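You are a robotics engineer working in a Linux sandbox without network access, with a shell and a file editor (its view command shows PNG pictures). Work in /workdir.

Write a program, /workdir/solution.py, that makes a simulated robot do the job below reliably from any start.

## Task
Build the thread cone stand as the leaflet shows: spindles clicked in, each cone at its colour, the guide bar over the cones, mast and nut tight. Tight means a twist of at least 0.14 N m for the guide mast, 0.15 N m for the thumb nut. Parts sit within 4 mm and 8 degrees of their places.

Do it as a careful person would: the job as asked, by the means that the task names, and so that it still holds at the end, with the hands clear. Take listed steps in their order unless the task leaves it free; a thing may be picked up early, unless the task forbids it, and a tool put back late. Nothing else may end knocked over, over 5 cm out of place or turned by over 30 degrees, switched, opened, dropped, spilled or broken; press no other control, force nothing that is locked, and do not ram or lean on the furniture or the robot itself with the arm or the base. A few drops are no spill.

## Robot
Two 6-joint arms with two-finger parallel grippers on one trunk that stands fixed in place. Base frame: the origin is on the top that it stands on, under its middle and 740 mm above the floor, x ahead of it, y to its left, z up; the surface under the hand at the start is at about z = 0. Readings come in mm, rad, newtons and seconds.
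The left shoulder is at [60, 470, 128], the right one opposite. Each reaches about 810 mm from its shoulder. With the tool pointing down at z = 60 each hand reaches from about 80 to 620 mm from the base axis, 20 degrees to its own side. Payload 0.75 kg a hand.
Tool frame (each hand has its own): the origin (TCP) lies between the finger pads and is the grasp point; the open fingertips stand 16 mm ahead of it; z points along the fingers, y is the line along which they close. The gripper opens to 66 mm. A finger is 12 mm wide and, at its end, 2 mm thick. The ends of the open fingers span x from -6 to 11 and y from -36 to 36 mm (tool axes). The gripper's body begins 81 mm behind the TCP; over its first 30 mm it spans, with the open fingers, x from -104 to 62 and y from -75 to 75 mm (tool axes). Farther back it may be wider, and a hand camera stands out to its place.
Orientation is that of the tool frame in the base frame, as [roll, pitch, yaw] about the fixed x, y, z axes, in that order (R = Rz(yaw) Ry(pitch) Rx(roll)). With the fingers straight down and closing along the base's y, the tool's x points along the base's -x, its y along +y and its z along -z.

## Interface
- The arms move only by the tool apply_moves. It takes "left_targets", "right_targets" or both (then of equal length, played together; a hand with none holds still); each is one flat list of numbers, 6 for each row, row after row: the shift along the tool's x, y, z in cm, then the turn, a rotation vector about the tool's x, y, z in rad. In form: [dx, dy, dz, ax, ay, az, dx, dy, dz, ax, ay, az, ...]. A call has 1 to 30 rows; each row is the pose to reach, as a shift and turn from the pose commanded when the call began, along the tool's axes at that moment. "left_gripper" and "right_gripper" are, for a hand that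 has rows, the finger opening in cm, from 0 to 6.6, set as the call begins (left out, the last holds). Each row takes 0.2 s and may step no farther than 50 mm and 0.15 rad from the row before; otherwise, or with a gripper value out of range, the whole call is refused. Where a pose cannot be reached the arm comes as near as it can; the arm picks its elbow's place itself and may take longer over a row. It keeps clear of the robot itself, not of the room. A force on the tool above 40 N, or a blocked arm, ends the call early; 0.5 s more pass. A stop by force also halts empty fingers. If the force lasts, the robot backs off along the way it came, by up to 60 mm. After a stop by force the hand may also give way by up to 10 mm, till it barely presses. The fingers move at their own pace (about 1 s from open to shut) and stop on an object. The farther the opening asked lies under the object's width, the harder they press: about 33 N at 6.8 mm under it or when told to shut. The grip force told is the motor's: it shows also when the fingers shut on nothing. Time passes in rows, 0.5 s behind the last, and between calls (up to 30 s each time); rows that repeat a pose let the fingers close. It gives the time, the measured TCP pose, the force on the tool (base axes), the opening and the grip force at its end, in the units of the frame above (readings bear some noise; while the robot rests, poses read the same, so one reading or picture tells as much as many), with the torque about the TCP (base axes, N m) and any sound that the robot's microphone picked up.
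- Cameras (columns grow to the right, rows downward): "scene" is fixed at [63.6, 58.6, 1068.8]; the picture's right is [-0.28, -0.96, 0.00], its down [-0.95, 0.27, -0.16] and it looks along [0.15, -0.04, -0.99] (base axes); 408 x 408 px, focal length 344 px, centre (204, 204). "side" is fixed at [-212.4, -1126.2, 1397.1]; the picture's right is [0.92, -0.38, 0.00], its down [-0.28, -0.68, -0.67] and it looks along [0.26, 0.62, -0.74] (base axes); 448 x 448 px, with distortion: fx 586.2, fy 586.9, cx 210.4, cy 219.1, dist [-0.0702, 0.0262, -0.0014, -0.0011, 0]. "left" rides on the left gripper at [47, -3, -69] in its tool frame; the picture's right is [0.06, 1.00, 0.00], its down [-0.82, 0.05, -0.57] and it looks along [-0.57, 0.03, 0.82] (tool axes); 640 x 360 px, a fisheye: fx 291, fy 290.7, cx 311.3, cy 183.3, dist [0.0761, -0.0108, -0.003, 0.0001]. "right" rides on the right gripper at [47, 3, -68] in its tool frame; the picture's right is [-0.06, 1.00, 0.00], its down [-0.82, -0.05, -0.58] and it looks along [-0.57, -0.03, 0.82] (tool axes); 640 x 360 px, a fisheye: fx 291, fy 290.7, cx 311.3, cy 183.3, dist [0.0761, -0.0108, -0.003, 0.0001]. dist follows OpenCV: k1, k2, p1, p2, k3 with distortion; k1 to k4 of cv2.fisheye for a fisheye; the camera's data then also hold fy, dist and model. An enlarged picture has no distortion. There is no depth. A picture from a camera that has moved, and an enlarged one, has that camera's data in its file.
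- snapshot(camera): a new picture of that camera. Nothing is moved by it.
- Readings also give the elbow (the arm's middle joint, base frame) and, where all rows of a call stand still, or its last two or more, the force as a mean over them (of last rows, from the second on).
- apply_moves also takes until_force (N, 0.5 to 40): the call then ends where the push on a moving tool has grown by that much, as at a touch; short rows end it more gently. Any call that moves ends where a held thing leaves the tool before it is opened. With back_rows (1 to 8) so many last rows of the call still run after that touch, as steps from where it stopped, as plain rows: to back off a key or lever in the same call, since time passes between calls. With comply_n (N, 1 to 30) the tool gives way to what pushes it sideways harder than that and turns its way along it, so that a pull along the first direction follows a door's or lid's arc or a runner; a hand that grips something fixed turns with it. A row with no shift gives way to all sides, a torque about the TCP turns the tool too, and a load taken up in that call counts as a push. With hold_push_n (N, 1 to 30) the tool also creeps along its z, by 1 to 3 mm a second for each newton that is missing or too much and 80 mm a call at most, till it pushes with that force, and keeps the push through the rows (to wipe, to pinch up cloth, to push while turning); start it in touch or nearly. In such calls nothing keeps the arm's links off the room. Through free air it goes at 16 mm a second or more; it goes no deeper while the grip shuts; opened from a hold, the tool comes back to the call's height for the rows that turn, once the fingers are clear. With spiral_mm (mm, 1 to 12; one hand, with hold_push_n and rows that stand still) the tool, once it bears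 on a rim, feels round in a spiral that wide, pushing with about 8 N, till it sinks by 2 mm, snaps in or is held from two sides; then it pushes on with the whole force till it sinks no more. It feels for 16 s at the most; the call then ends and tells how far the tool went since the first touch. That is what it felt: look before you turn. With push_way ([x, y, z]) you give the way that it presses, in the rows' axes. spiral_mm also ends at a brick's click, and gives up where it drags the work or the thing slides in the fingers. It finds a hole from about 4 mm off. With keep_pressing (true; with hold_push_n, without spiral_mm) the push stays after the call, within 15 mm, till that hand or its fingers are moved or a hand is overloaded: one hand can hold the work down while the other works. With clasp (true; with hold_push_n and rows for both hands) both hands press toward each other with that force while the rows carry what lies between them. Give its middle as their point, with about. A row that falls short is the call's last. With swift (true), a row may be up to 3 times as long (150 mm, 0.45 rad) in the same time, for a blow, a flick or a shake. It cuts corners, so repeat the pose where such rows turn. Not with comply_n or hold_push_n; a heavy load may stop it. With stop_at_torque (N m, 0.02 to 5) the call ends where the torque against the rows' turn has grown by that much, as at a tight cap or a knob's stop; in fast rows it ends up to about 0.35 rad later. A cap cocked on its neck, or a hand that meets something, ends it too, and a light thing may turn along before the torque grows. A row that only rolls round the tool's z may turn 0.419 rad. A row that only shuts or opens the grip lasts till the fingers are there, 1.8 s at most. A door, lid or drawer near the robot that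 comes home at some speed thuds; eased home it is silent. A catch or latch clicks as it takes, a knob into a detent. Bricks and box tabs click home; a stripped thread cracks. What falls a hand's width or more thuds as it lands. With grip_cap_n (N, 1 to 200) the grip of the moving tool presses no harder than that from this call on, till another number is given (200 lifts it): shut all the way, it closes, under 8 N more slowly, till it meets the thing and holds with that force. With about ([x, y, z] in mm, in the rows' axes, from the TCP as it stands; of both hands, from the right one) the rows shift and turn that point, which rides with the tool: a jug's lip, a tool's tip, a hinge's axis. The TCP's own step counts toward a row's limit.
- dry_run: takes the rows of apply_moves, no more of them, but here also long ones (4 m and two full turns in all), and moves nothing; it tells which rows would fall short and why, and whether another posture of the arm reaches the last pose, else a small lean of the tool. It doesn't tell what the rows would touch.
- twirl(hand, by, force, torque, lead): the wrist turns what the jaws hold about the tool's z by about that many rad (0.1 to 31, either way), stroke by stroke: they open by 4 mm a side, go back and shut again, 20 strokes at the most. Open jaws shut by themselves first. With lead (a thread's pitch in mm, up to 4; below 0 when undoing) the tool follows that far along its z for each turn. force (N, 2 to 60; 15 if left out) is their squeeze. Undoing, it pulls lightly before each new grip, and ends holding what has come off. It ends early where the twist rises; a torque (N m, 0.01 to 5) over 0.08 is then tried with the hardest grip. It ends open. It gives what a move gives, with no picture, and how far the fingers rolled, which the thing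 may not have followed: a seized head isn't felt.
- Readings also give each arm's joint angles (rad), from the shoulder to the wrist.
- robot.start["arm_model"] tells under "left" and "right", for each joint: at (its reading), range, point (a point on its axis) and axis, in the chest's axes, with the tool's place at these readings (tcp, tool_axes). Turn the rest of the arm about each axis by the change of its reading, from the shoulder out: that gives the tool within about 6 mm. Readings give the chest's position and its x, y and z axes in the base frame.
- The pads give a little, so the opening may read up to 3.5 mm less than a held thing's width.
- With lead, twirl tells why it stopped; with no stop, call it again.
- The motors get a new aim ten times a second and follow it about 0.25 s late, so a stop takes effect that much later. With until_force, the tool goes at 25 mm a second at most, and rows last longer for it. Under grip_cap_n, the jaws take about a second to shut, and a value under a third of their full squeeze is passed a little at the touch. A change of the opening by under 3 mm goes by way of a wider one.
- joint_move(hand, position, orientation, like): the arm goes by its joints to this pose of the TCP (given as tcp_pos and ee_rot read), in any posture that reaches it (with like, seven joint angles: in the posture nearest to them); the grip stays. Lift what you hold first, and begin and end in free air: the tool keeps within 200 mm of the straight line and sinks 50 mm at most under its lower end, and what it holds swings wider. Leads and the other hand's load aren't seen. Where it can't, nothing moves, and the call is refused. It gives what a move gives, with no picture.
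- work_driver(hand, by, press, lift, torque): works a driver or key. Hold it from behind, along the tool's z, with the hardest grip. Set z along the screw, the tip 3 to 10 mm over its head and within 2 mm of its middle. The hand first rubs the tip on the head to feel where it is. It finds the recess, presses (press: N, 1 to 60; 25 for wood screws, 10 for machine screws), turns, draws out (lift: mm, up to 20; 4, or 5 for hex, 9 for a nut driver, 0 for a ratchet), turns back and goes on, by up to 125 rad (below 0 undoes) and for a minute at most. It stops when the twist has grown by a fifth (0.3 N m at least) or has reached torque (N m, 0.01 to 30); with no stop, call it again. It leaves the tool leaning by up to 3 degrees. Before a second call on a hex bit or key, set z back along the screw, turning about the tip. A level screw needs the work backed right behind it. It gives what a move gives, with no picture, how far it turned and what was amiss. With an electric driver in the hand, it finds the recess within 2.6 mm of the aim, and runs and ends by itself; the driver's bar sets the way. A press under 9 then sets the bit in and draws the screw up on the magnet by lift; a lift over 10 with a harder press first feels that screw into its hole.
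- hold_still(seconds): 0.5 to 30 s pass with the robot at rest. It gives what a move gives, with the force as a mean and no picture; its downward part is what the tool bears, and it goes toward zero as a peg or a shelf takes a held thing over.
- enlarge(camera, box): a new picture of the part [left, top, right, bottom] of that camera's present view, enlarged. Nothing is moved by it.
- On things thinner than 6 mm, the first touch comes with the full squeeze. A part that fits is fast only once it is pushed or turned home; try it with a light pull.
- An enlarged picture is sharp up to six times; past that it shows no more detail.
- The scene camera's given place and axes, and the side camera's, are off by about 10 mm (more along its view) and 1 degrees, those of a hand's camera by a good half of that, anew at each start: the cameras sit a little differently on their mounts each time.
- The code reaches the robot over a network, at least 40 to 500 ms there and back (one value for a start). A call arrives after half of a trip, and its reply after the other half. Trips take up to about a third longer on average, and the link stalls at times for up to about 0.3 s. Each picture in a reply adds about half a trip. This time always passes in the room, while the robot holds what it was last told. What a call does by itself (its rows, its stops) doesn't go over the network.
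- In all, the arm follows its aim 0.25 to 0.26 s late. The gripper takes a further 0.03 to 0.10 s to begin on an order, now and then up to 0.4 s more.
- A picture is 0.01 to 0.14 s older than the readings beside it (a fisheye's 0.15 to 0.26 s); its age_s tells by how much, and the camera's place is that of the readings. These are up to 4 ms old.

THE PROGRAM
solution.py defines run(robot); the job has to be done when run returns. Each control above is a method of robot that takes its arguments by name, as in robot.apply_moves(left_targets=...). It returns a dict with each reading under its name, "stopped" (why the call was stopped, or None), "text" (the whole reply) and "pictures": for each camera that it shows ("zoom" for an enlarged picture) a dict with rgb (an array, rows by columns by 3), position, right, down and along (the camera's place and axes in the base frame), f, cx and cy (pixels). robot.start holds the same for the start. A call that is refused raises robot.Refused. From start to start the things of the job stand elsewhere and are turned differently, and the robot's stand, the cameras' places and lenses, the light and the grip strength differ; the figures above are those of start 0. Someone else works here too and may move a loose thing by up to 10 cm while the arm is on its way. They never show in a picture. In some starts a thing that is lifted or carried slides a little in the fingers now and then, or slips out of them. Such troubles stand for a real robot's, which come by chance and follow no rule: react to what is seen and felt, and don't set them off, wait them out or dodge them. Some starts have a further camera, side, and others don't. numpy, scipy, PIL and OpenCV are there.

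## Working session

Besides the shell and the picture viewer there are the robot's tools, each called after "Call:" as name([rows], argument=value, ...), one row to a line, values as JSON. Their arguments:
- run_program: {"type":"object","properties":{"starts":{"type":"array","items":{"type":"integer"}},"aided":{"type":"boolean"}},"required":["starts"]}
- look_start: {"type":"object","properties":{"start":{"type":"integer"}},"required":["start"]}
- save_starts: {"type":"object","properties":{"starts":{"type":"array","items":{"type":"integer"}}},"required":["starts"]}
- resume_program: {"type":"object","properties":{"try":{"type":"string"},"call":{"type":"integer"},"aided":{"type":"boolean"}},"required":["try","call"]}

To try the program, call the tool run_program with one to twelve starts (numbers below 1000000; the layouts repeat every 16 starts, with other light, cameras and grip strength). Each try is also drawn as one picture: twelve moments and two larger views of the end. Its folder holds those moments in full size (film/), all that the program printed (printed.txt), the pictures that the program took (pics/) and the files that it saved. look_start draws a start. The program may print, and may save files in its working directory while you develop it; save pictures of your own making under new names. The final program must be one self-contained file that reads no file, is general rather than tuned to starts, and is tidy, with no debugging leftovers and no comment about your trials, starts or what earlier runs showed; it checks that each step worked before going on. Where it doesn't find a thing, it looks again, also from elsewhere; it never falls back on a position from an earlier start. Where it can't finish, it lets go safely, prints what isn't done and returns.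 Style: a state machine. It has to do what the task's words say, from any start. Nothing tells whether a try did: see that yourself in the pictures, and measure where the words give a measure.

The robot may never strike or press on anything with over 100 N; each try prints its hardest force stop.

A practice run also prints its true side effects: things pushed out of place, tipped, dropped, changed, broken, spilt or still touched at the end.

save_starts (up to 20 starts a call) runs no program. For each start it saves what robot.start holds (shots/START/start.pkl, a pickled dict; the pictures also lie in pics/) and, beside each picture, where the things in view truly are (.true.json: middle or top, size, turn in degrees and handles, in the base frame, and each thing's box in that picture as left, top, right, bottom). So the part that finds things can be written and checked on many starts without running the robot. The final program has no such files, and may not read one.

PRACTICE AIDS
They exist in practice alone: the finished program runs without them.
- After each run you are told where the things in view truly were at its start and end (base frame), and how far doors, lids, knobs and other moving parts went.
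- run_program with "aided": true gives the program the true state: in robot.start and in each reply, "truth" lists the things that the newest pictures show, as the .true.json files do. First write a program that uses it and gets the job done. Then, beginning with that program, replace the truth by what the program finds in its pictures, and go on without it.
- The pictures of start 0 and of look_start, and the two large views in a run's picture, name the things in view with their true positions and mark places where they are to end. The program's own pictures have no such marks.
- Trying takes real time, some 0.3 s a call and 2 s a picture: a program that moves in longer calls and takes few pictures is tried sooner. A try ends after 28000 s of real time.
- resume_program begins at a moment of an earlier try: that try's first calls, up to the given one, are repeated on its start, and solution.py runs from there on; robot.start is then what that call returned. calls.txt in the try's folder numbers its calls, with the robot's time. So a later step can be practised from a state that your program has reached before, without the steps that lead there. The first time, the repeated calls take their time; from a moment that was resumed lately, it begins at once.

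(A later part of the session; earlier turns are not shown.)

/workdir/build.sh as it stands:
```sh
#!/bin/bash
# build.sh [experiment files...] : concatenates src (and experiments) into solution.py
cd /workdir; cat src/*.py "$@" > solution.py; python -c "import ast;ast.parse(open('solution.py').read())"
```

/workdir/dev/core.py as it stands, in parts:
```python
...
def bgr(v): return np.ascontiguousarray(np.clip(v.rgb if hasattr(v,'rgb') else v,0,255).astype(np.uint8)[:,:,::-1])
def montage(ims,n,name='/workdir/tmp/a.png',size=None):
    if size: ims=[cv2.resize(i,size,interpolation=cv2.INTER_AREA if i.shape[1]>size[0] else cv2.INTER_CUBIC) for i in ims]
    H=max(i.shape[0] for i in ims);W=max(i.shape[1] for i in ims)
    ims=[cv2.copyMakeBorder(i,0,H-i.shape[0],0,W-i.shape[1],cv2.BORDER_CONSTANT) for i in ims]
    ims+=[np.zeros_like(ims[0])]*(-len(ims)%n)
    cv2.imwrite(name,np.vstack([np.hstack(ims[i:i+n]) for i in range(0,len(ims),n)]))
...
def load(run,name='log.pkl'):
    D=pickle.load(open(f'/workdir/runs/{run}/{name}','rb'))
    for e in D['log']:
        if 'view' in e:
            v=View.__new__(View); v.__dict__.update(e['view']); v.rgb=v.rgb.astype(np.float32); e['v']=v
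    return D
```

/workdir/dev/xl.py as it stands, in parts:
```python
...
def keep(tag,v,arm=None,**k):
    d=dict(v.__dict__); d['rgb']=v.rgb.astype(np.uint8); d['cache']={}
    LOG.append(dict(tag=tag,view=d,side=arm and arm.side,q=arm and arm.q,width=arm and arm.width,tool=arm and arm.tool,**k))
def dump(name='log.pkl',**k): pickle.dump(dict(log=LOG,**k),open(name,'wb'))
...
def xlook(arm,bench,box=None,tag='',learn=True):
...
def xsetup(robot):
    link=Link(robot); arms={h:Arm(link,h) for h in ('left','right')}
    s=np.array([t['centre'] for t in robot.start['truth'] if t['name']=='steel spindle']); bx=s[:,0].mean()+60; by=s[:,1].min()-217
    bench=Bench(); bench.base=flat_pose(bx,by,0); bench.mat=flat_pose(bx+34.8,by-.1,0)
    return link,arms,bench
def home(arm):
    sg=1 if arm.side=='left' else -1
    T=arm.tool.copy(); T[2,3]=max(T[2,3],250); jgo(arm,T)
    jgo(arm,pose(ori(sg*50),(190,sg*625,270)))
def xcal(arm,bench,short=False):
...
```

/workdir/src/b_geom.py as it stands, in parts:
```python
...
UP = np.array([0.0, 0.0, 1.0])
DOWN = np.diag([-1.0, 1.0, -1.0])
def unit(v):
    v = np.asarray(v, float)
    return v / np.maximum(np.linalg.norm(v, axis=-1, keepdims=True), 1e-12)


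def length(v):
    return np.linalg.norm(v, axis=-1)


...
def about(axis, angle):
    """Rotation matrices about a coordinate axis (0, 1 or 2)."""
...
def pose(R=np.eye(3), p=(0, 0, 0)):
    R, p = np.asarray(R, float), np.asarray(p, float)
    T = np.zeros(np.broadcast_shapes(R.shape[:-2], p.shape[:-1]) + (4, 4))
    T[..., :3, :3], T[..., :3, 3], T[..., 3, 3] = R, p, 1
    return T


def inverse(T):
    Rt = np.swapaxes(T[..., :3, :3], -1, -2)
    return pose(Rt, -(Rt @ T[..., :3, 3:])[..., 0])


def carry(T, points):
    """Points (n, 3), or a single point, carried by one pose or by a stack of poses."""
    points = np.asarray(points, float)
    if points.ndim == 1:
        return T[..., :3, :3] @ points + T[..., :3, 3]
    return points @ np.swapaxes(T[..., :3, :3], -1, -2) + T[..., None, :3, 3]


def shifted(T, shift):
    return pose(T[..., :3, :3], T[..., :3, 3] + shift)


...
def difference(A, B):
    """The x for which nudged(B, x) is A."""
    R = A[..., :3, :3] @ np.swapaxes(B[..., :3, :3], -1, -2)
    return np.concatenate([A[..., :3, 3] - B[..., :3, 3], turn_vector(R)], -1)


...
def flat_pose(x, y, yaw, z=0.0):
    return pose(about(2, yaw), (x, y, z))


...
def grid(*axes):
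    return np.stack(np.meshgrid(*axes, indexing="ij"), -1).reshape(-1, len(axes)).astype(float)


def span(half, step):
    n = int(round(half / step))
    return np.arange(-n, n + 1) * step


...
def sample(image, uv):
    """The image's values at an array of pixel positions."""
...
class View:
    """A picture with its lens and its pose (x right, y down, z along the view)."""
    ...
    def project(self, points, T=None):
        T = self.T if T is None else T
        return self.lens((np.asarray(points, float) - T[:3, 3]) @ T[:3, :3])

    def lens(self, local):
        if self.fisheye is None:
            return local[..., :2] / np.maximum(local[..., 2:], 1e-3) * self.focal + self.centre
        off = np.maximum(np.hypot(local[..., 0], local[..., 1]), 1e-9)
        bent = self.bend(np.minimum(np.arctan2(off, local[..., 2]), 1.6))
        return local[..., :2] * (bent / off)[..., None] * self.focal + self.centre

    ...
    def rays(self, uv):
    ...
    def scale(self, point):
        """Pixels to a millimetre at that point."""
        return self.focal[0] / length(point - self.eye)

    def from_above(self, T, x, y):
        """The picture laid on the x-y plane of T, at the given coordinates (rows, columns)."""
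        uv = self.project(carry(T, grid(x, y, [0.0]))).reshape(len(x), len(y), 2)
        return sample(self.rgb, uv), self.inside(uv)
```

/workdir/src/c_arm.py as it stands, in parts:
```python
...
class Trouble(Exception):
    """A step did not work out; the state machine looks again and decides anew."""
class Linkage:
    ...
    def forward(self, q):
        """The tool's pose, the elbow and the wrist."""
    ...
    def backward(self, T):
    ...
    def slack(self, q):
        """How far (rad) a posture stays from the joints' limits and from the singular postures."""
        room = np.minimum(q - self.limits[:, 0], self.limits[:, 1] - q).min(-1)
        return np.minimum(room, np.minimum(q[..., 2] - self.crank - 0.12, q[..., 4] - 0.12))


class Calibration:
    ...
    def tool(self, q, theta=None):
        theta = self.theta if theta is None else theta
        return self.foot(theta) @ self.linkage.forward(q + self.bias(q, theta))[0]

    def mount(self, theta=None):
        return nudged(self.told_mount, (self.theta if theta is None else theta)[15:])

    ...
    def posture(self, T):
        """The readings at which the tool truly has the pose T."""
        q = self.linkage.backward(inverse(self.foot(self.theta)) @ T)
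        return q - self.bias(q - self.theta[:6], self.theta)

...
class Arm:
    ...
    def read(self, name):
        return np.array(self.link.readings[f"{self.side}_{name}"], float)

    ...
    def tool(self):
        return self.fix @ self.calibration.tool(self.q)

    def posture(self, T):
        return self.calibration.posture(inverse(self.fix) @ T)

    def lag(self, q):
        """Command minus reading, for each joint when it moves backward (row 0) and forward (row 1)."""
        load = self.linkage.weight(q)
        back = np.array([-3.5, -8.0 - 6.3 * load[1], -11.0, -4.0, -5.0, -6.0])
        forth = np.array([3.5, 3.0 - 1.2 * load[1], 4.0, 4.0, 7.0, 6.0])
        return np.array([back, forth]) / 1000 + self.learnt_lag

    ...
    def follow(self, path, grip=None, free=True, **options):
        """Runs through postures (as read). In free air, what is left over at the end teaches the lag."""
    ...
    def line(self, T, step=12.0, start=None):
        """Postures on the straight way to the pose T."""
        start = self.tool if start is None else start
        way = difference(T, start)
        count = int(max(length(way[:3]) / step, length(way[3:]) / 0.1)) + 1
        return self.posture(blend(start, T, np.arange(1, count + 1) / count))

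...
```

View /workdir/tmp/a.png

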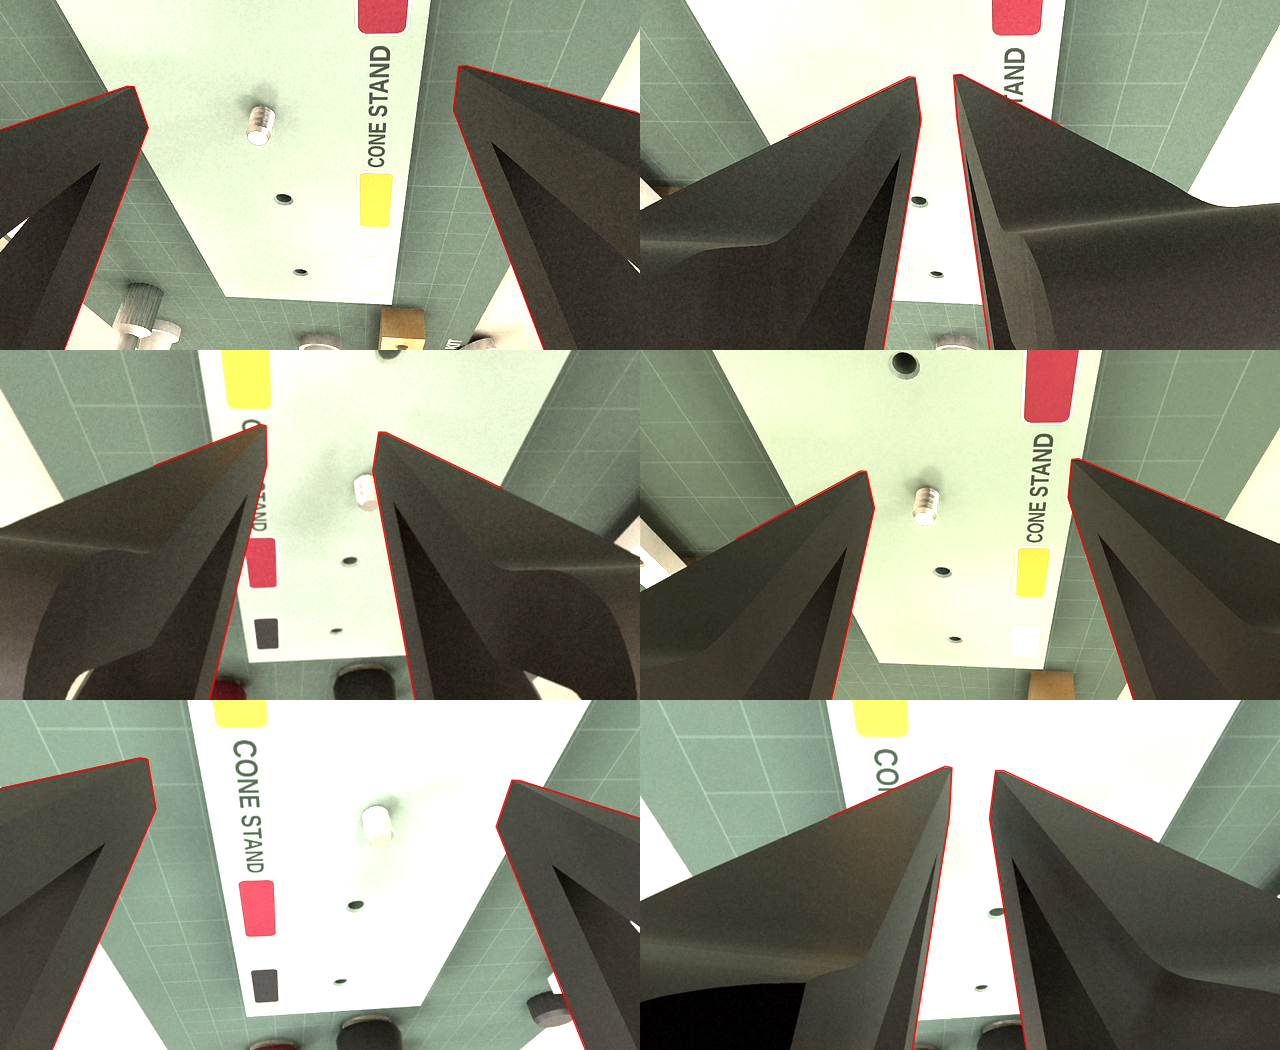

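```bash
cd /workdir
cat > src/f_room.py <<'E'


# ---------------------------------------------------------------- keeping clear of things

def block(T, half, round_=False):
    """An obstacle: a box, or a cylinder along z, with its middle at T."""
    return inverse(T), np.array(half, float), round_


def post(x, y, radius, top):
    return block(flat_pose(x, y, 0, top / 2), (radius, radius, top / 2), True)


def hand_balls(opening):
    """Balls (x, y, z, radius) that fill the hand."""
    balls = []
    for z in (14, 10, 5, -2, -10, -20, -32, -45, -55, -68):
        back, front, inner, outer = (np.interp(-z, (-15, 15, 45, 55, 68), values) for values in
                                     ((-1.5, -12, -23, -26, -17), (8.7, 15, 26, 31, 24), (0, 3, 6, 7, 7), (1.5, 15, 27, 28, 28)))
        radius = 0.55 * (outer - inner)
        balls += [(x, side * (opening + inner + outer) / 2, z, radius)
                  for x in np.linspace(back + 0.8 * radius, front - 0.8 * radius, 4) for side in (-1, 1)]
    balls += [(x, y, -91, 17) for x in (-6, 21) for y in np.linspace(-63, 63, 8)]
    balls += [(40, 0, -81, 16), (54, 0, -81, 16), (-26, -12, -98, 13), (-26, 12, -98, 13)]
    balls += [(x, y, z + 0.4 * (-90 - x), 22) for x in (-90, -57) for y in (-11, 11) for z in (-124, -152, -180)]
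    balls += [(0, 0, z, 38) for z in (-135, -165, -200)]
    return np.array(balls, float)


def gaps(blocks, balls):
    """The least distance to any block for each set of balls (..., n, 4)."""
    points, radii = balls[..., :3].reshape(-1, 3).astype(np.float32), balls[..., 3].ravel()
    least = np.full(len(points), 60.0)
    for T, half, round_ in blocks:
        local = np.abs(points @ T[:3, :3].T.astype(np.float32) + T[:3, 3].astype(np.float32))
        near = np.nonzero((local[:, 0] < half[0] + 90) & (local[:, 1] < half[1] + 90) & (local[:, 2] < half[2] + 90))[0]
        out = local[near] - half
        if round_:
            out = np.c_[np.hypot(local[near, 0], local[near, 1]) - half[0], out[:, 2]]
        distance = length(np.maximum(out, 0)) + np.minimum(out.max(1, initial=-1e9), 0)
        least[near] = np.minimum(least[near], distance - radii[near])
    return least.reshape(balls.shape[:-1]).min(-1)


def placed(T, balls):
    points = carry(T, balls[:, :3])
    return np.concatenate([points, np.broadcast_to(balls[:, 3:], points.shape[:-1] + (1,))], -1)


class Mover:
    """Plans free ways for one arm among a list of blocks."""

    def __init__(self, arm, blocks, opening, load=None):
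        self.arm, self.blocks = arm, blocks
        self.balls = hand_balls(opening) if load is None else np.r_[hand_balls(opening), load]

    def body(self, q):
        """Balls that fill the hand, its load and the forearm in these postures."""
        T = self.arm.pose_at(q)
        _, elbow, wrist = self.arm.linkage.forward(q)
        fore = elbow[..., None, :] + (wrist - elbow)[..., None, :] * np.linspace(0, 0.9, 7)[:, None]
        return np.concatenate([placed(T, self.balls), np.concatenate([fore, np.full(fore.shape[:-1] + (1,), 48.0)], -1)], -2)

    def clearance(self, q):
        return gaps(self.blocks, self.body(q))

    def rate(self, poses, slack=0.06):
        """Postures for poses (n, ..., 4, 4), and for each of the n the least clearance; -inf if out of reach."""
        q = self.arm.posture(poses)
        steady = q.reshape(len(q), -1, 6)
        reached = (self.arm.linkage.slack(steady).min(1) > slack) & (np.abs(np.diff(steady, axis=1)).max((1, 2), initial=0) < 1.2)
        room = np.full(len(q), -np.inf)
        if reached.any():
            room[reached] = self.clearance(steady[reached]).min(1)
        return q, room

    def between(self, a, b, step=14.0):
        """Postures from a (left out) to b, about step apart."""
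        probe = self.arm.linkage.forward(a + (b - a) * np.linspace(0, 1, 6)[:, None])[0]
        way = length(np.diff(carry(probe, np.array([[0.0, 0, 60], [-100, 0, -110], [0, 75, -90]])), axis=0)).max(1).sum()
        count = int(max(way / step, np.abs(b - a).max() / (step / 220))) + 1
        return a + (b - a) * (np.arange(1, count + 1) / count)[:, None]

    def raised(self, q, height, inward=0.0):
        T = self.arm.linkage.forward(q)[0]
        toward = unit((self.arm.linkage.shoulder - T[:3, 3]) * [1, 1, 0])
        lifted = self.arm.linkage.backward(shifted(T, height * UP + inward * toward))
        lifted[2] = max(lifted[2], self.arm.linkage.crank + 0.25)
        return np.clip(lifted, *(self.arm.linkage.limits + [0.05, -0.05]).T)

    def route(self, goal, margin=22.0):
        """Corner postures of a free way to the goal; near its ends the margin shrinks to what is there."""
        start = self.arm.q
        ends = self.arm.linkage.forward(np.array([start, goal]))[0]
        room = np.minimum(self.clearance(np.array([start, goal])), margin)
        lifts = sorted(grid((0, 30, 70, 120, 180), (0, 30, 70, 120, 180), (0, 0.6)).tolist(), key=sum)
        for first, second, inward in lifts:
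            corners = [self.raised(q, height, inward * height) for q, height in ((start, first), (goal, second)) if height]
            corners = [start] + corners + [goal]
            path = np.concatenate([self.between(a, b) for a, b in zip(corners, corners[1:])])
            away = difference(self.arm.linkage.forward(path)[0][:, None], ends)
            away = length(away[..., :3]) + 100 * length(away[..., 3:])
            wanted = np.minimum((room - 1.5 + 0.12 * away).min(1), margin)
            if (self.clearance(path) > wanted).all():
                return corners
        raise Trouble(f"the {self.arm.side} arm finds no free way")

    def go(self, goal, grip=None, pace=40.0):
        """Travels to a posture, slowly where things are near, and pauses at the corners."""
        corners, rows = self.route(goal), []
        for a, b in zip(corners, corners[1:]):
            fine = self.between(a, b, 4.0)
            speed = np.clip(self.clearance(fine), 10, pace)
            speed = np.minimum(speed, 12 + 2.5 * np.minimum(np.arange(len(fine)), np.arange(len(fine))[::-1]))
            clock = np.floor(np.cumsum(4.0 / speed))
            rows += list(fine[:-1][np.diff(clock) > 0]) + [b, b]
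        self.arm.follow(rows, grip)
E
python - <<'E'
import re
s=open('/workdir/src/c_arm.py').read()
s=s.replace('''        return self.fix @ self.calibration.tool(self.q)

''','''        return self.pose_at(self.q)

    def pose_at(self, q):
        return self.fix @ self.calibration.tool(q)

''')
s=s.replace("-8.0 - 6.3 * load[1]","-13.0 - 5.7 * load[1]")
open('/workdir/src/c_arm.py','w').write(s)
E
cat >> dev/xl.py <<'E'
def truth_blocks(robot,bench,things):
    B=[block(flat_pose(300,0,0,-50),(2000,2000,50)),block(shifted(bench.mat,4.5*UP),(150,400,4.5)),block(shifted(bench.base,17*UP),(50,155,8)),post(0,0,35,1200)]
    bx,by=bench.base[:2,3]
    B+=[block(flat_pose(bx+260,by,0,150),(70,260,150)),post(bx+156,by+508,100,64),block(flat_pose(bx-60,by+285,0,20),(15,95,20))]
    for t in things:
        c=t['centre']
        if t['name']=='cone stand base' or t['name']=='red top': continue
        if 'bar' in t['name']: B.append(block(flat_pose(c[0],c[1],0,14),(20,132,14)))
        else: B.append(post(c[0],c[1],(t['size'][0] if t['tilt']<45 else t['size'][2])/2,t['foot_top_z'][1]))
    return B
def xview(arm,bench,blocks,P,dist,elev,size,tag,v0=150,az=None):
    # look at P from this distance and elevation
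    M=arm.calibration.mount(); arm.lens.T=M; ray=arm.lens.rays(np.array([311.,v0])); Pt=M[:3,3]+ray*dist
    ang=np.degrees(np.arctan2(-ray[0],ray[2])); lean=np.radians(90-elev-ang)
    C=np.array([pose(R,np.array(P)-R@Pt) for a in (np.arange(24)*np.pi/12 if az is None else az) for R in [about(2,a)@DOWN@about(1,-lean)]])
    m=Mover(arm,blocks,66); q,room=m.rate(C,.1); cost=-np.minimum(room,25)+3*np.abs(q-arm.q).max(1)+5*np.abs(q[:,3])
    i=cost.argmin()
    if room[i]<12: print('no view',tag,room.max()); return
    m.go(q[i]); v=xlook(arm,bench,tag=tag); uv=v.project(np.array(P,float)); h=max(size*v.scale(np.array(P))/2,30)
    return xlook(arm,bench,[uv[0]-h,max(uv[1]-h,0),uv[0]+h,min(uv[1]+h,360)],tag=tag+'z')
E
cat > dev/x2.py <<'E'
def run(robot):
    link,arms,bench=xsetup(robot); bx,by=bench.base[:2,3]
    for a in arms.values(): home(a)
    r=robot.snapshot(camera='scene'); th=r['truth']; B=truth_blocks(robot,bench,th); keep('scene',View(r['pictures']['scene']))
    def get(n): return [t for t in th if n in t['name']]
    for h in ('right','left'):
        a=arms[h]; xcal(a,bench)
        if h=='right':
            J=[(get('nut')[0]['centre'],45,'nut',[(120,65),(150,25)]),((bx,by,30),30,'stud',[(120,30)]),((bx,by-50,25),20,'hole',[(110,75)])]
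            c=get('bar')[0]['centre']; J+=[(c,50,'barmid',[(120,70),(150,30)]),((c[0],c[1]-100,24),80,'barend',[(130,70),(160,30)])]
            C=get('overlocker'); 
            for t in [t for t in C if t['tilt']>45][:1]: J+=[(t['centre'],110,'lying',[(170,75),(200,25)])]
            for t in [t for t in C if t['tilt']<45 and t['centre'][0]>200][:1]: J+=[(t['centre'],110,'cone',[(170,70),(200,15)])]
            for t in [t for t in C if t['tilt']>45][:1]:
                for k in range(4):
                    try: xview(a,bench,B,t['centre'],200,30,110,f'lyingend{k}',az=k*np.pi/2+span(.5,.25))
                    except Trouble as e: print(e)
        else:
            c=get('mast')[0]['centre']; J=[((c[0],c[1],25),50,'mastfoot',[(160,25)]),((c[0],c[1],162),45,'masttop',[(120,10),(120,60)])]
            c=max(get('spindle'),key=lambda t:t['centre'][1])['centre']; J+=[((c[0],c[1],88),25,'spintop',[(110,10)]),((c[0],c[1]-60,40),200,'rack',[(200,40)]),((c[0],c[1],30),60,'rackend',[(150,30)])]
            for t in [t for t in get('adapter') if t['tilt']<5 and t['centre'][2]>20][:1]: J+=[(t['centre'],55,'adapter',[(120,75),(150,20)])]
            for t in [t for t in get('adapter') if t['tilt']>5][:1]: J+=[(t['centre'],60,'leaning',[(150,30)])]
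        for P,size,tag,vs in J:
            for d,el in vs:
                try: xview(a,bench,B,P,d,el,size,f'{tag}{el}',v0=110 if el>50 else 200)
                except Trouble as e: print(tag,e)
        home(a)
    dump(truth=th,base=bench.base)
E
./build.sh dev/xl.py dev/x2.py; python - <<'E'
import json
for s in (1,2,5,12,14,15):
    t=json.load(open(f'/workdir/shots/{s}/pics/000_scene.true.json'))['things']
    print(s,[(x['name'][:4],x['centre'],x['tilt']) for x in t if x['tilt']>5 or 'base' in x['name']])
E
```

```text
1 [('cone', [142.0, 177.0, 22.0], 22), ('cone', [145.0, 99.0, 23.0], 29), ('over', [87.0, -243.0, 20.0], 96), ('cone', [270.0, -40.0, 23.0], 0)]
2 [('cone', [468.0, 258.0, 22.0], 23), ('over', [334.0, -486.0, 20.0], 96), ('cone', [270.0, -40.0, 23.0], 0)]
5 [('cone', [303.0, 374.0, 22.0], 21), ('over', [316.0, -498.0, 20.0], 96), ('cone', [320.0, -40.0, 23.0], 0)]Traceback (most recent call last):
  File "<stdin>", line 4, in <module>
KeyError: 'tilt'
```

Call:
run_program(starts=[5], aided=true)

```text
start 5: the program ran to its end; ended at 188 s after 98 calls; force stops 0; side effects: none; picture: runs/010_start5/film.png
truly, at the start (base frame, mm): cone adapter middle [325.0, 208.0, 26.0], turned 48.0 degrees; cone adapter middle [303.0, 374.0, 22.0], turned 148.0 degrees; cone adapter middle [305.0, 274.0, 26.0], turned 42.0 degrees; cone adapter middle [150.0, 61.0, 17.0], turned 22.0 degrees; overlocker cone middle [247.0, -411.0, 50.0], turned -177.0 degrees; overlocker cone middle [316.0, -498.0, 20.0], turned 179.0 degrees; overlocker cone middle [124.0, -294.0, 41.0], turned -29.0 degrees; overlocker cone middle [357.0, -313.0, 50.0], turned -119.0 degrees; thread guide bar middle [455.0, -50.0, 24.0], turned -90.0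 degrees; steel spindle middle [260.0, 312.0, 53.0], turned -90.0 degrees; steel spindle middle [260.0, 267.0, 53.0], turned -90.0 degrees; steel spindle middle [260.0, 222.0, 53.0], turned -90.0 degrees; steel spindle middle [260.0, 177.0, 53.0], turned -90.0 degrees; guide mast middle [440.0, 150.0, 93.0], turned -90.0 degrees; thumb nut middle [430.0, -225.0, 17.0], turned -90.0 degrees; cone stand base middle [320.0, -40.0, 23.0], turned -90.0 degrees
truly, at the end (base frame, mm): cone adapter middle [325.0, 208.0, 26.0], turned 48.0 degrees; cone adapter middle [303.0, 374.0, 22.0], turned 148.0 degrees; cone adapter middle [305.0, 274.0, 26.0], turned 42.0 degrees; cone adapter middle [150.0, 61.0, 17.0], turned 22.0 degrees; overlocker cone middle [247.0, -411.0, 50.0], turned -177.0 degrees; overlocker cone middle [316.0, -498.0, 20.0], turned 179.0 degrees; overlocker cone middle [124.0, -294.0, 41.0], turned -29.0 degrees; overlocker cone middle [357.0, -313.0, 50.0], turned -119.0 degrees; thread guide bar middle [455.0, -50.0, 24.0], turned -90.0 degrees; steel spindle middle [260.0, 312.0, 53.0], turned -90.0 degrees; steel spindle middle [260.0, 267.0, 53.0], turned -90.0 degrees; steel spindle middle [260.0, 222.0, 53.0], turned -90.0 degrees; steel spindle middle [260.0, 177.0, 53.0], turned -90.0 degrees; guide mast middle [440.0, 150.0, 93.0], turned -90.0 degrees; thumb nut middle [430.0, -225.0, 17.0], turned -90.0 degrees; red top middle [476.0, 468.0, 32.0], its own corners (two of the hem, then the upper outer ends) [[480.0, 389.0, 1.0], [472.0, 461.0, 1.0], [574.0, 517.0, 1.0], [399.0, 413.0, 1.0]], the middle of its top edge [498.0, 552.0, 5.0], 21% lying open
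unreachable [290. -14. 250.] [1.1  0.77 0.29 0.   2.1  1.1 ]
search 0.9 [16.15 -3.36  0.    0.    0.    0.04]
right 0 pred 7.8 (65, 245) miss [-2.8 -6.5  7.4]
right 1 pred 2.9 (46, 104) miss [ 3.9 -2.6  7.7]
right 2 pred 3.9 (28, 74) miss [-1.9 -0.   4. ]
right 3 pred 1.4 (46, 150) miss [ 5.   0.8 -2.7]
right 4 pred 2.0 (42, 99) miss [-0.4 -1.7  2.8]
right 5 pred 0.7 (31, 81) miss [ 2.2 -2.5  2.2]
no view nut65 12.0330810546875
no view stud30 -0.12363250732421882
no view barmid70 -2.76873779296875
no view barend70 -5.458648681640625
search 0.89 [ 4.16  7.92  0.    0.    0.   -0.02]
left 0 pred 10.3 (60, 188) miss [ 7.1 -3.8 -7.6]
left 1 pred 7.3 (38, 117) miss [-1.   5.6  1.6]
left 2 pred 5.5 (25, 92) miss [5.4 1.9 6.7]
left 3 pred 0.6 (39, 134) miss [ 7.  3. -1.]
left 4 pred 0.8 (33, 86) miss [1.6 1.  0.2]
left 5 pred 1.1 (30, 90) miss [4.5 3.8 0. ]
```

```bash
cd /workdir/dev; cat > v19.py <<'E'
from core import *
D=load('010_start5')
L=[e for e in D['log'] if e['tag'].endswith('z')]
ims=[]
for e in L:
    im=bgr(e['v']); cv2.putText(im,e['tag'],(8,30),0,1,(0,255,255),2); ims.append(im)
montage(ims,5,size=(384,384))
print([(e['tag'],e['n'],length(difference(e['v'].T,e['pred'])[:3]).round(1)) for e in D['log'] if 'n' in e and not e['tag'].startswith('cal')])
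E
python v19.py
```

```text
[('lyingend0', (0, 39), np.float64(2.5)), ('lyingend1', (0, 8), np.float64(1.8)), ('lyingend2', (0, 56), np.float64(1.1)), ('lyingend3', (0, 44), np.float64(0.7)), ('nut25', (7, 66), np.float64(1.5)), ('hole75', (19, 74), np.float64(1.0)), ('barmid30', (18, 65), np.float64(0.8)), ('barend30', (15, 99), np.float64(0.4)), ('lying75', (0, 65), np.float64(0.9)), ('lying25', (0, 52), np.float64(0.3)), ('cone70', (0, 53), np.float64(0.9)), ('cone15', (0, 77), np.float64(0.5)), ('mastfoot25', (0, 81), np.float64(1.7)), ('masttop10', (25, 36), np.float64(0.6)), ('masttop60', (15, 76), np.float64(0.8)), ('spintop10', (0, 46), np.float64(1.3)), ('rack40', (14, 78), np.float64(0.9)), ('rackend30', (0, 19), np.float64(0.6)), ('adapter75', (9, 132), np.float64(0.9)), ('adapter20', (0, 70), np.float64(0.7)), ('leaning30', (0, 15), np.float64(0.8))]
```

View /workdir/tmp/a.png

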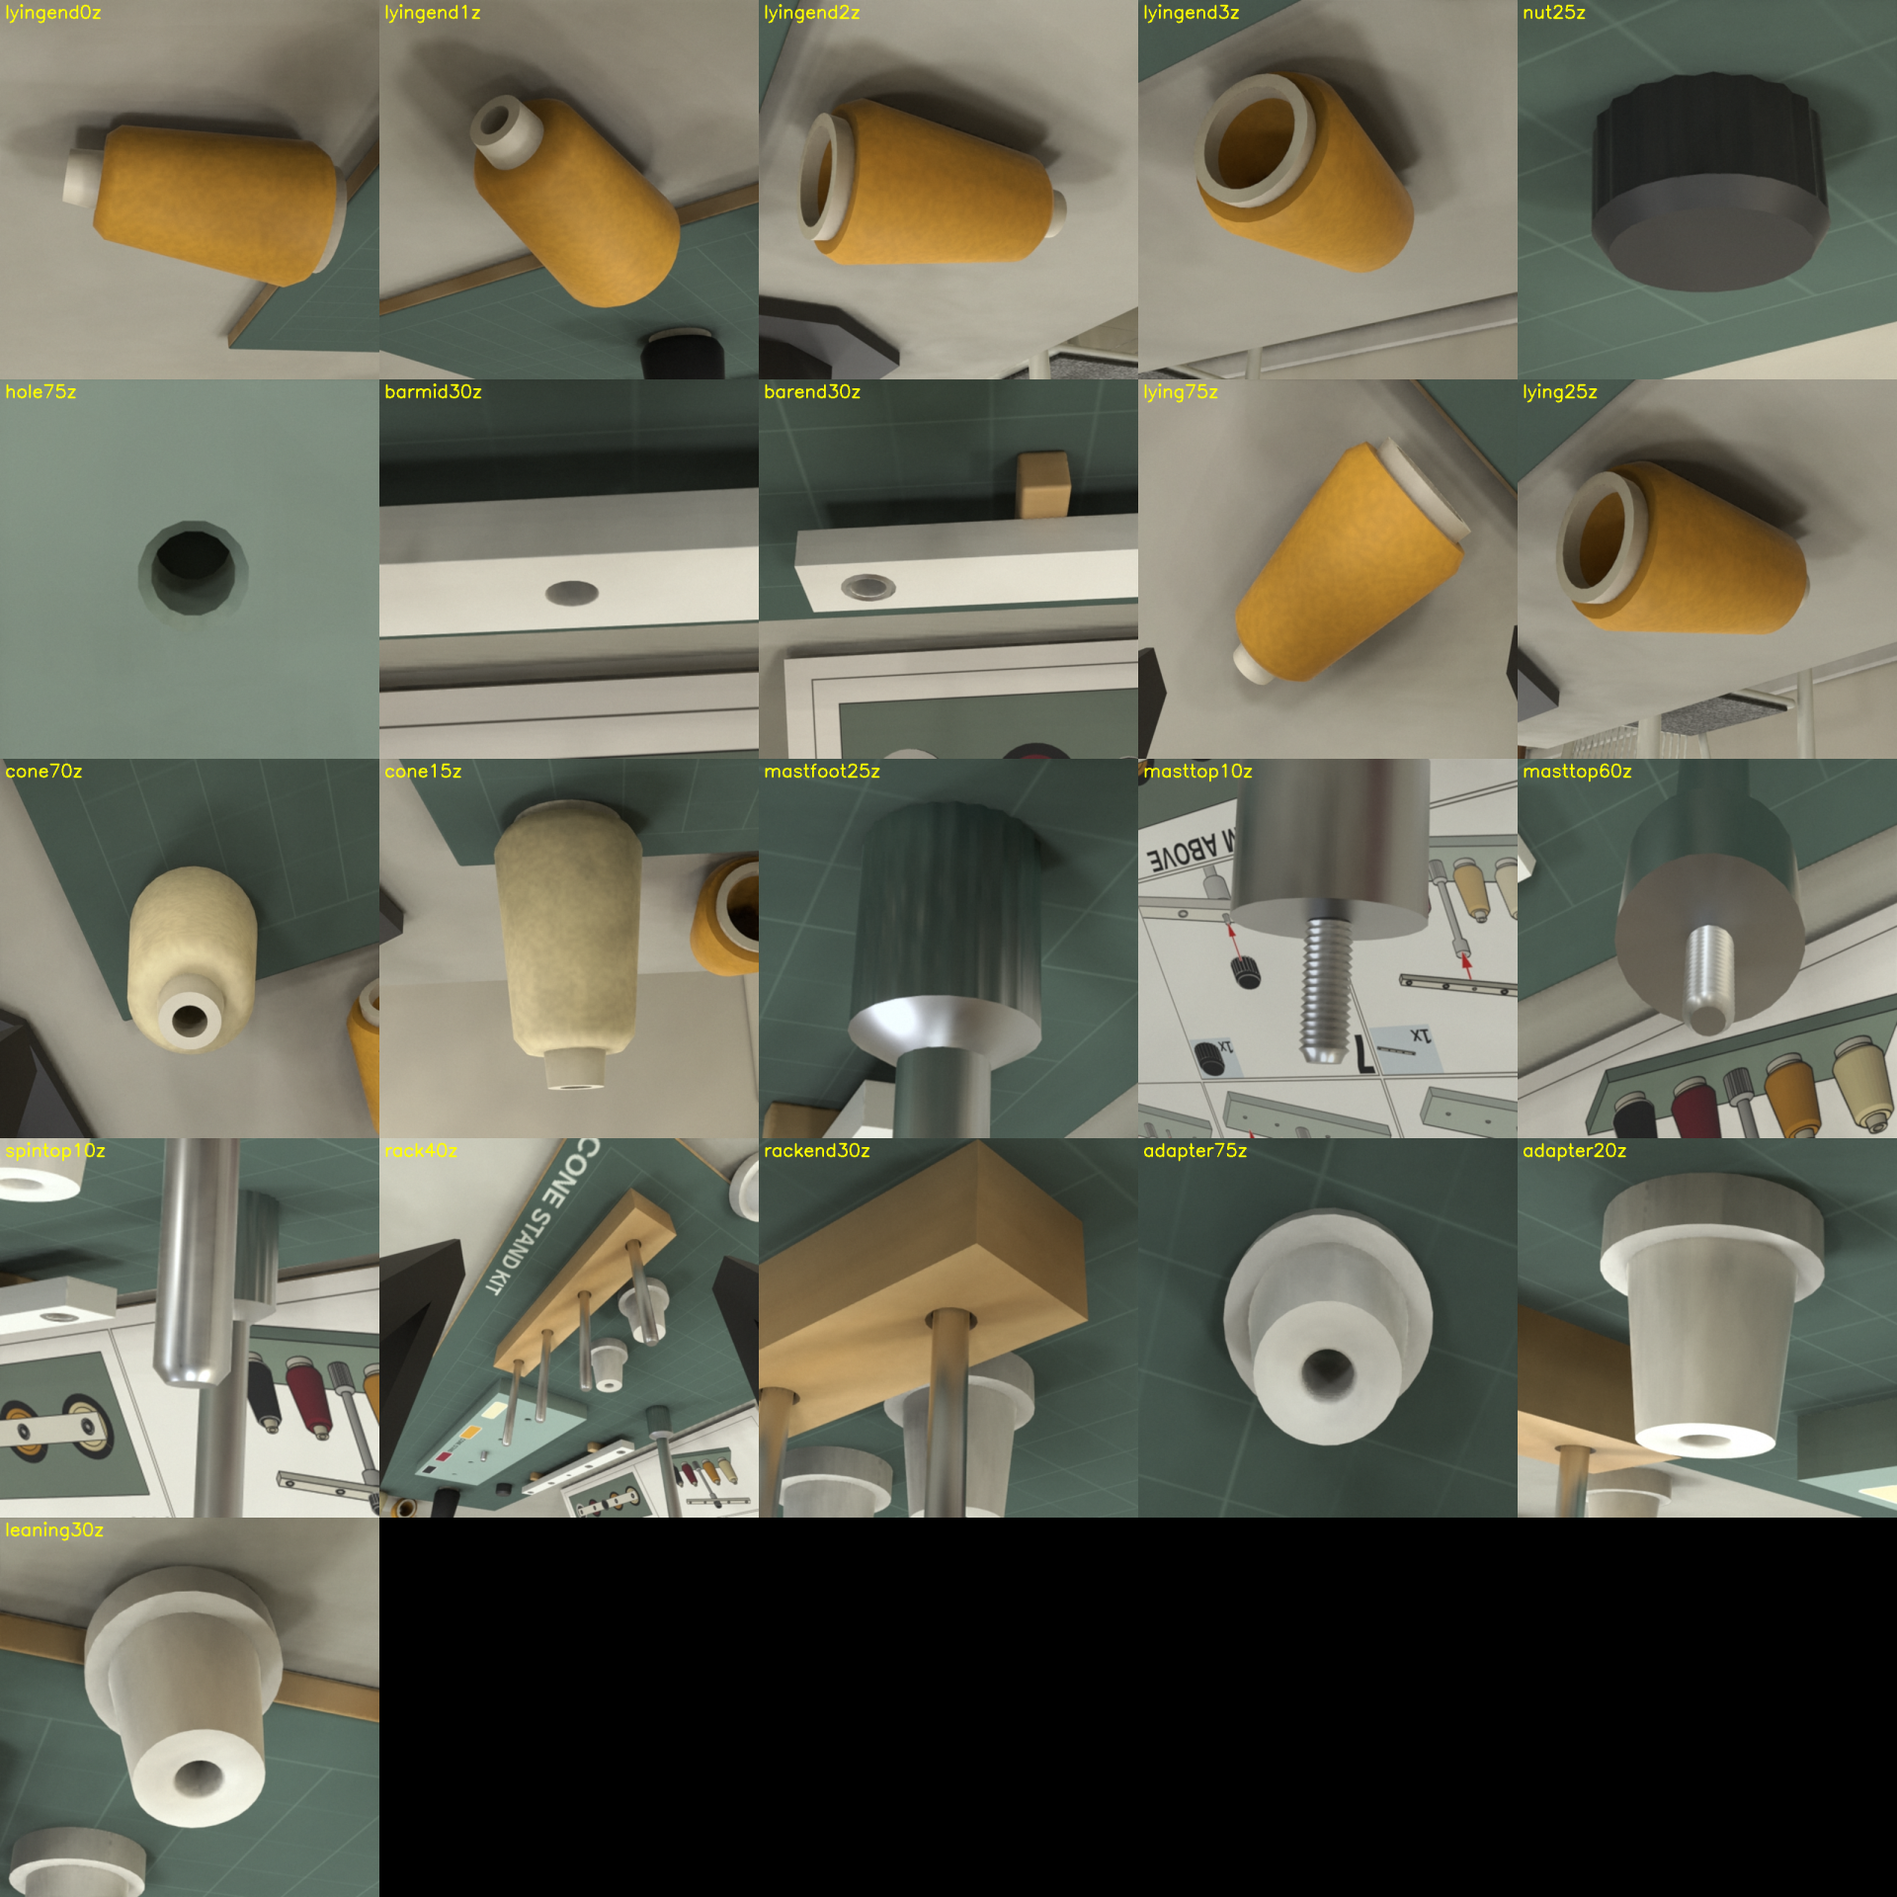

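```bash
cd /workdir/dev; cat > v20.py <<'E'
from core import *
D=load('010_start5'); V={e['tag']:e['v'] for e in D['log']}
def side(tag,foot,z0,z1,R,k,axis=UP):
    v=V[tag]; foot=np.array(foot,float); axis=unit(axis); s=unit(np.cross(axis,v.eye-foot))
    z=np.arange(z1,z0,-1/k); r=np.arange(-R,R,1/k)
    im=bgr(sample(v.rgb,v.project(foot+z[:,None,None]*axis+r[None,:,None]*s)))
    im=cv2.convertScaleAbs(im,alpha=1.3); o=im.copy(); st=2 if k>=12 else 5
    for zz in range(int(z0//st*st),int(z1),st):
        y=int((z1-zz)*k); cv2.line(o,(0,y),(im.shape[1],y),(0,0,255) if zz%10==0 else (255,0,0),1); cv2.putText(im,str(zz),(0,y),0,.4,(0,255,255),1)
    for rr in range(-int(R//st*st),int(R)+1,st):
        x=int((rr+R)*k); cv2.line(o,(x,0),(x,im.shape[0]),(0,0,255) if rr%10==0 else (255,0,0),1); cv2.putText(im,str(rr),(x-5,12),0,.35,(0,255,255),1)
    return cv2.addWeighted(im,.7,o,.3,0)
ims=[side('adapter20z',(325,208,9),-8,40,22,13),side('nut25z',(430,-225,9),-10,24,18,16),side('mastfoot25z',(440,150,9),-8,42,18,12),
     side('masttop10z',(440,150,9),128,172,16,14),side('spintop10z',(260,312,13),66,84,9,30),side('cone15z',(247,-411,9),-8,88,32,7)]
montage(ims,3)
E
python v20.py
```

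```text
(no output)
```

View /workdir/tmp/a.png

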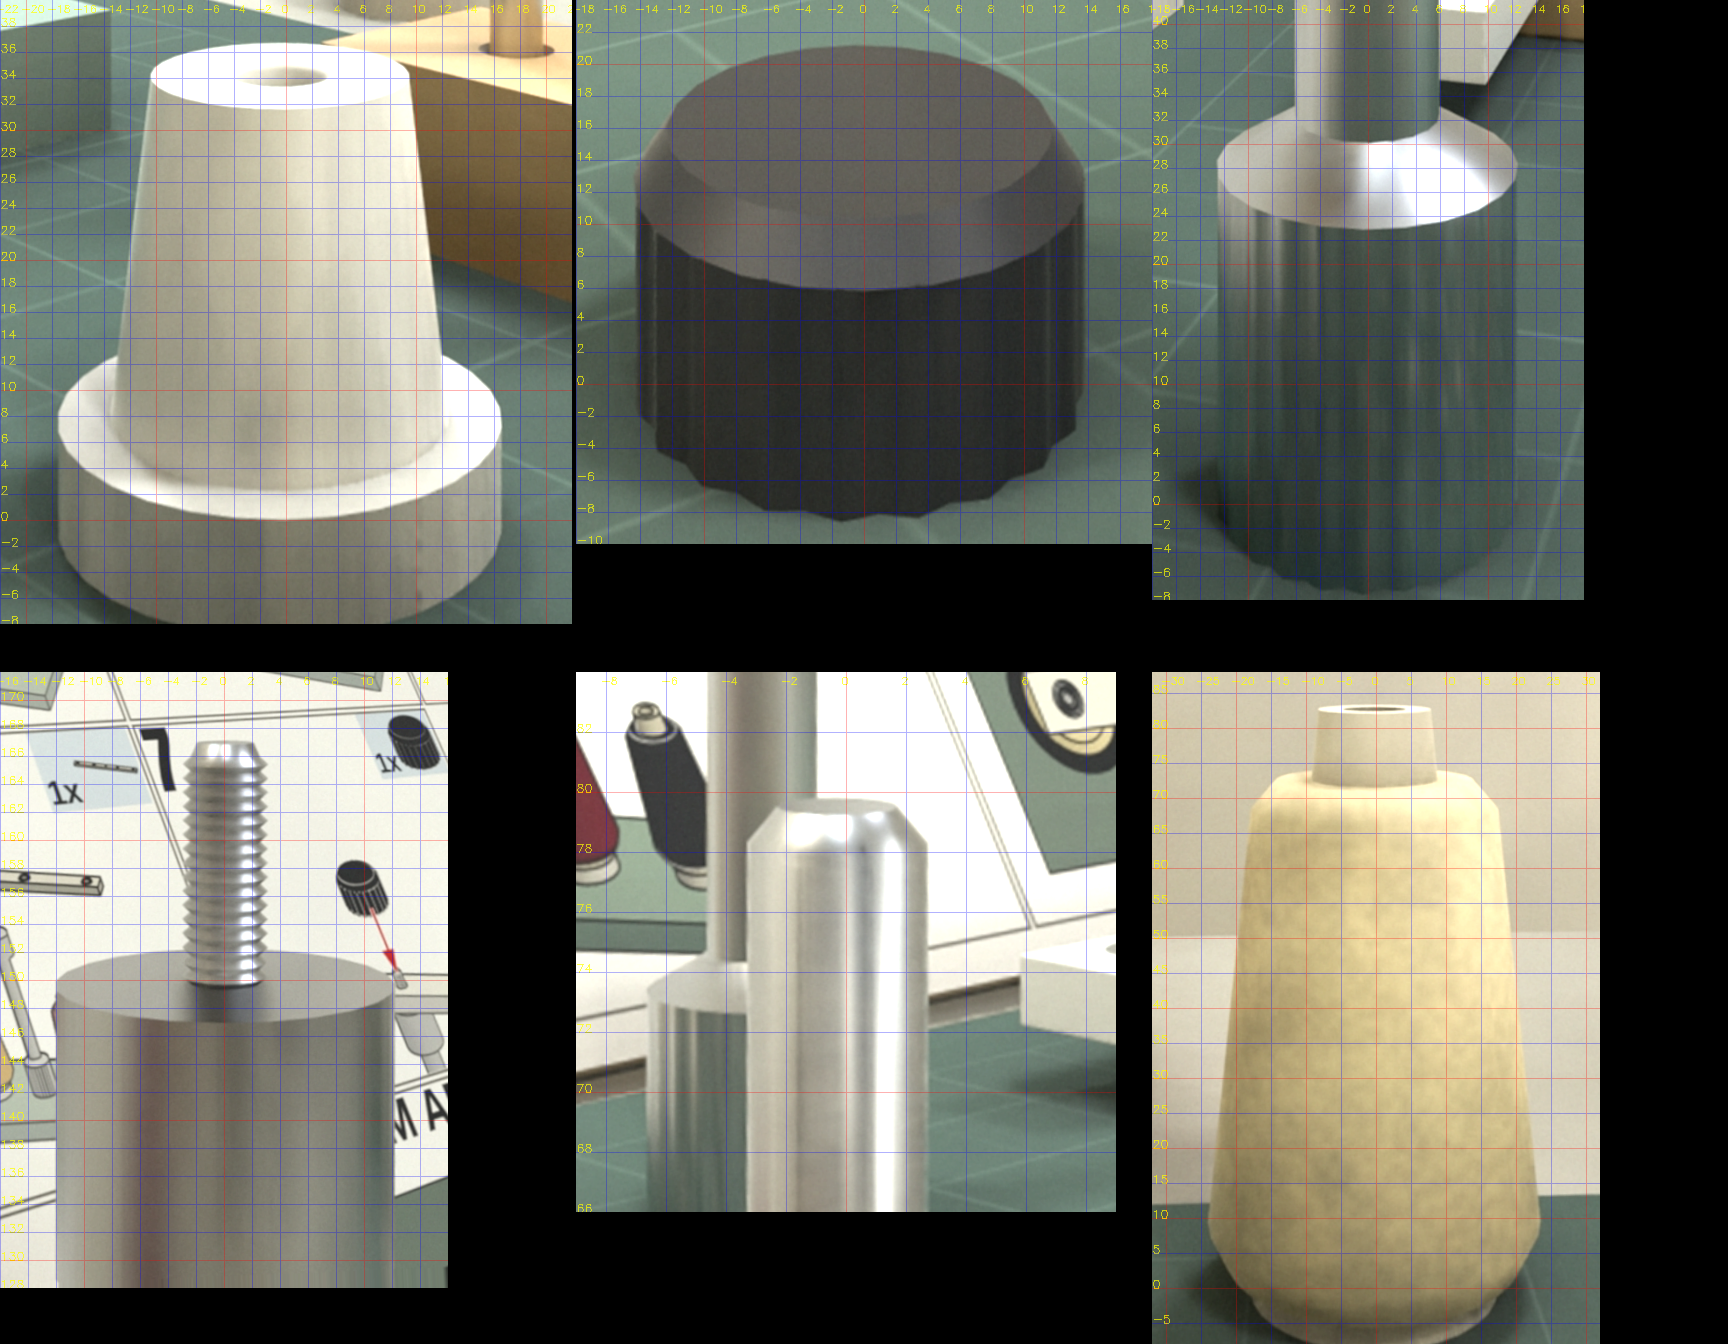

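```bash
cd /workdir/dev
cat > v21.py <<'E'
exec(open('v20.py').read().split('ims=')[0])
def top(tag,x0,x1,y0,y1,z,k):
    v=V[tag]; x=np.arange(x1,x0,-1/k); y=np.arange(y1,y0,-1/k); im=bgr(v.from_above(flat_pose(0,0,0,z),x,y)[0]); o=im.copy()
    for xx in range(x0//10*10,x1,10): p=int((x1-xx)*k); cv2.line(o,(0,p),(9999,p),(0,0,255),1); cv2.putText(im,str(xx),(0,p),0,.4,(0,255,255),1)
    for yy in range(y0//10*10,y1,10): p=int((y1-yy)*k); cv2.line(o,(p,0),(p,9999),(0,0,255),1); (yy%20 or cv2.putText(im,str(yy),(p-10,12),0,.35,(0,255,255),1))
    return cv2.addWeighted(im,.75,o,.25,0)
a=[side('masttop10',(440,150,9),100,172,20,6),top('rackend30z',235,290,280,345,29,7),top('barend30z',430,480,-195,-125,28,7)]
montage(a,3,'/workdir/tmp/b.png')
montage([cv2.imread('/workdir/tmp/b.png'),np.hstack([bgr(V['masttop10']),bgr(V['barmid30'])]),np.hstack([top('rack40z',230,290,140,350,29,3),top('cal0',420,490,-200,100,28,2.55)[:180]][:1]),],1)
print(V['masttop10'].eye,V['barmid30'].eye)
E
python v21.py
```

```text
[354.25 230.98 183.98] [323.99 -44.46  99.08]
```

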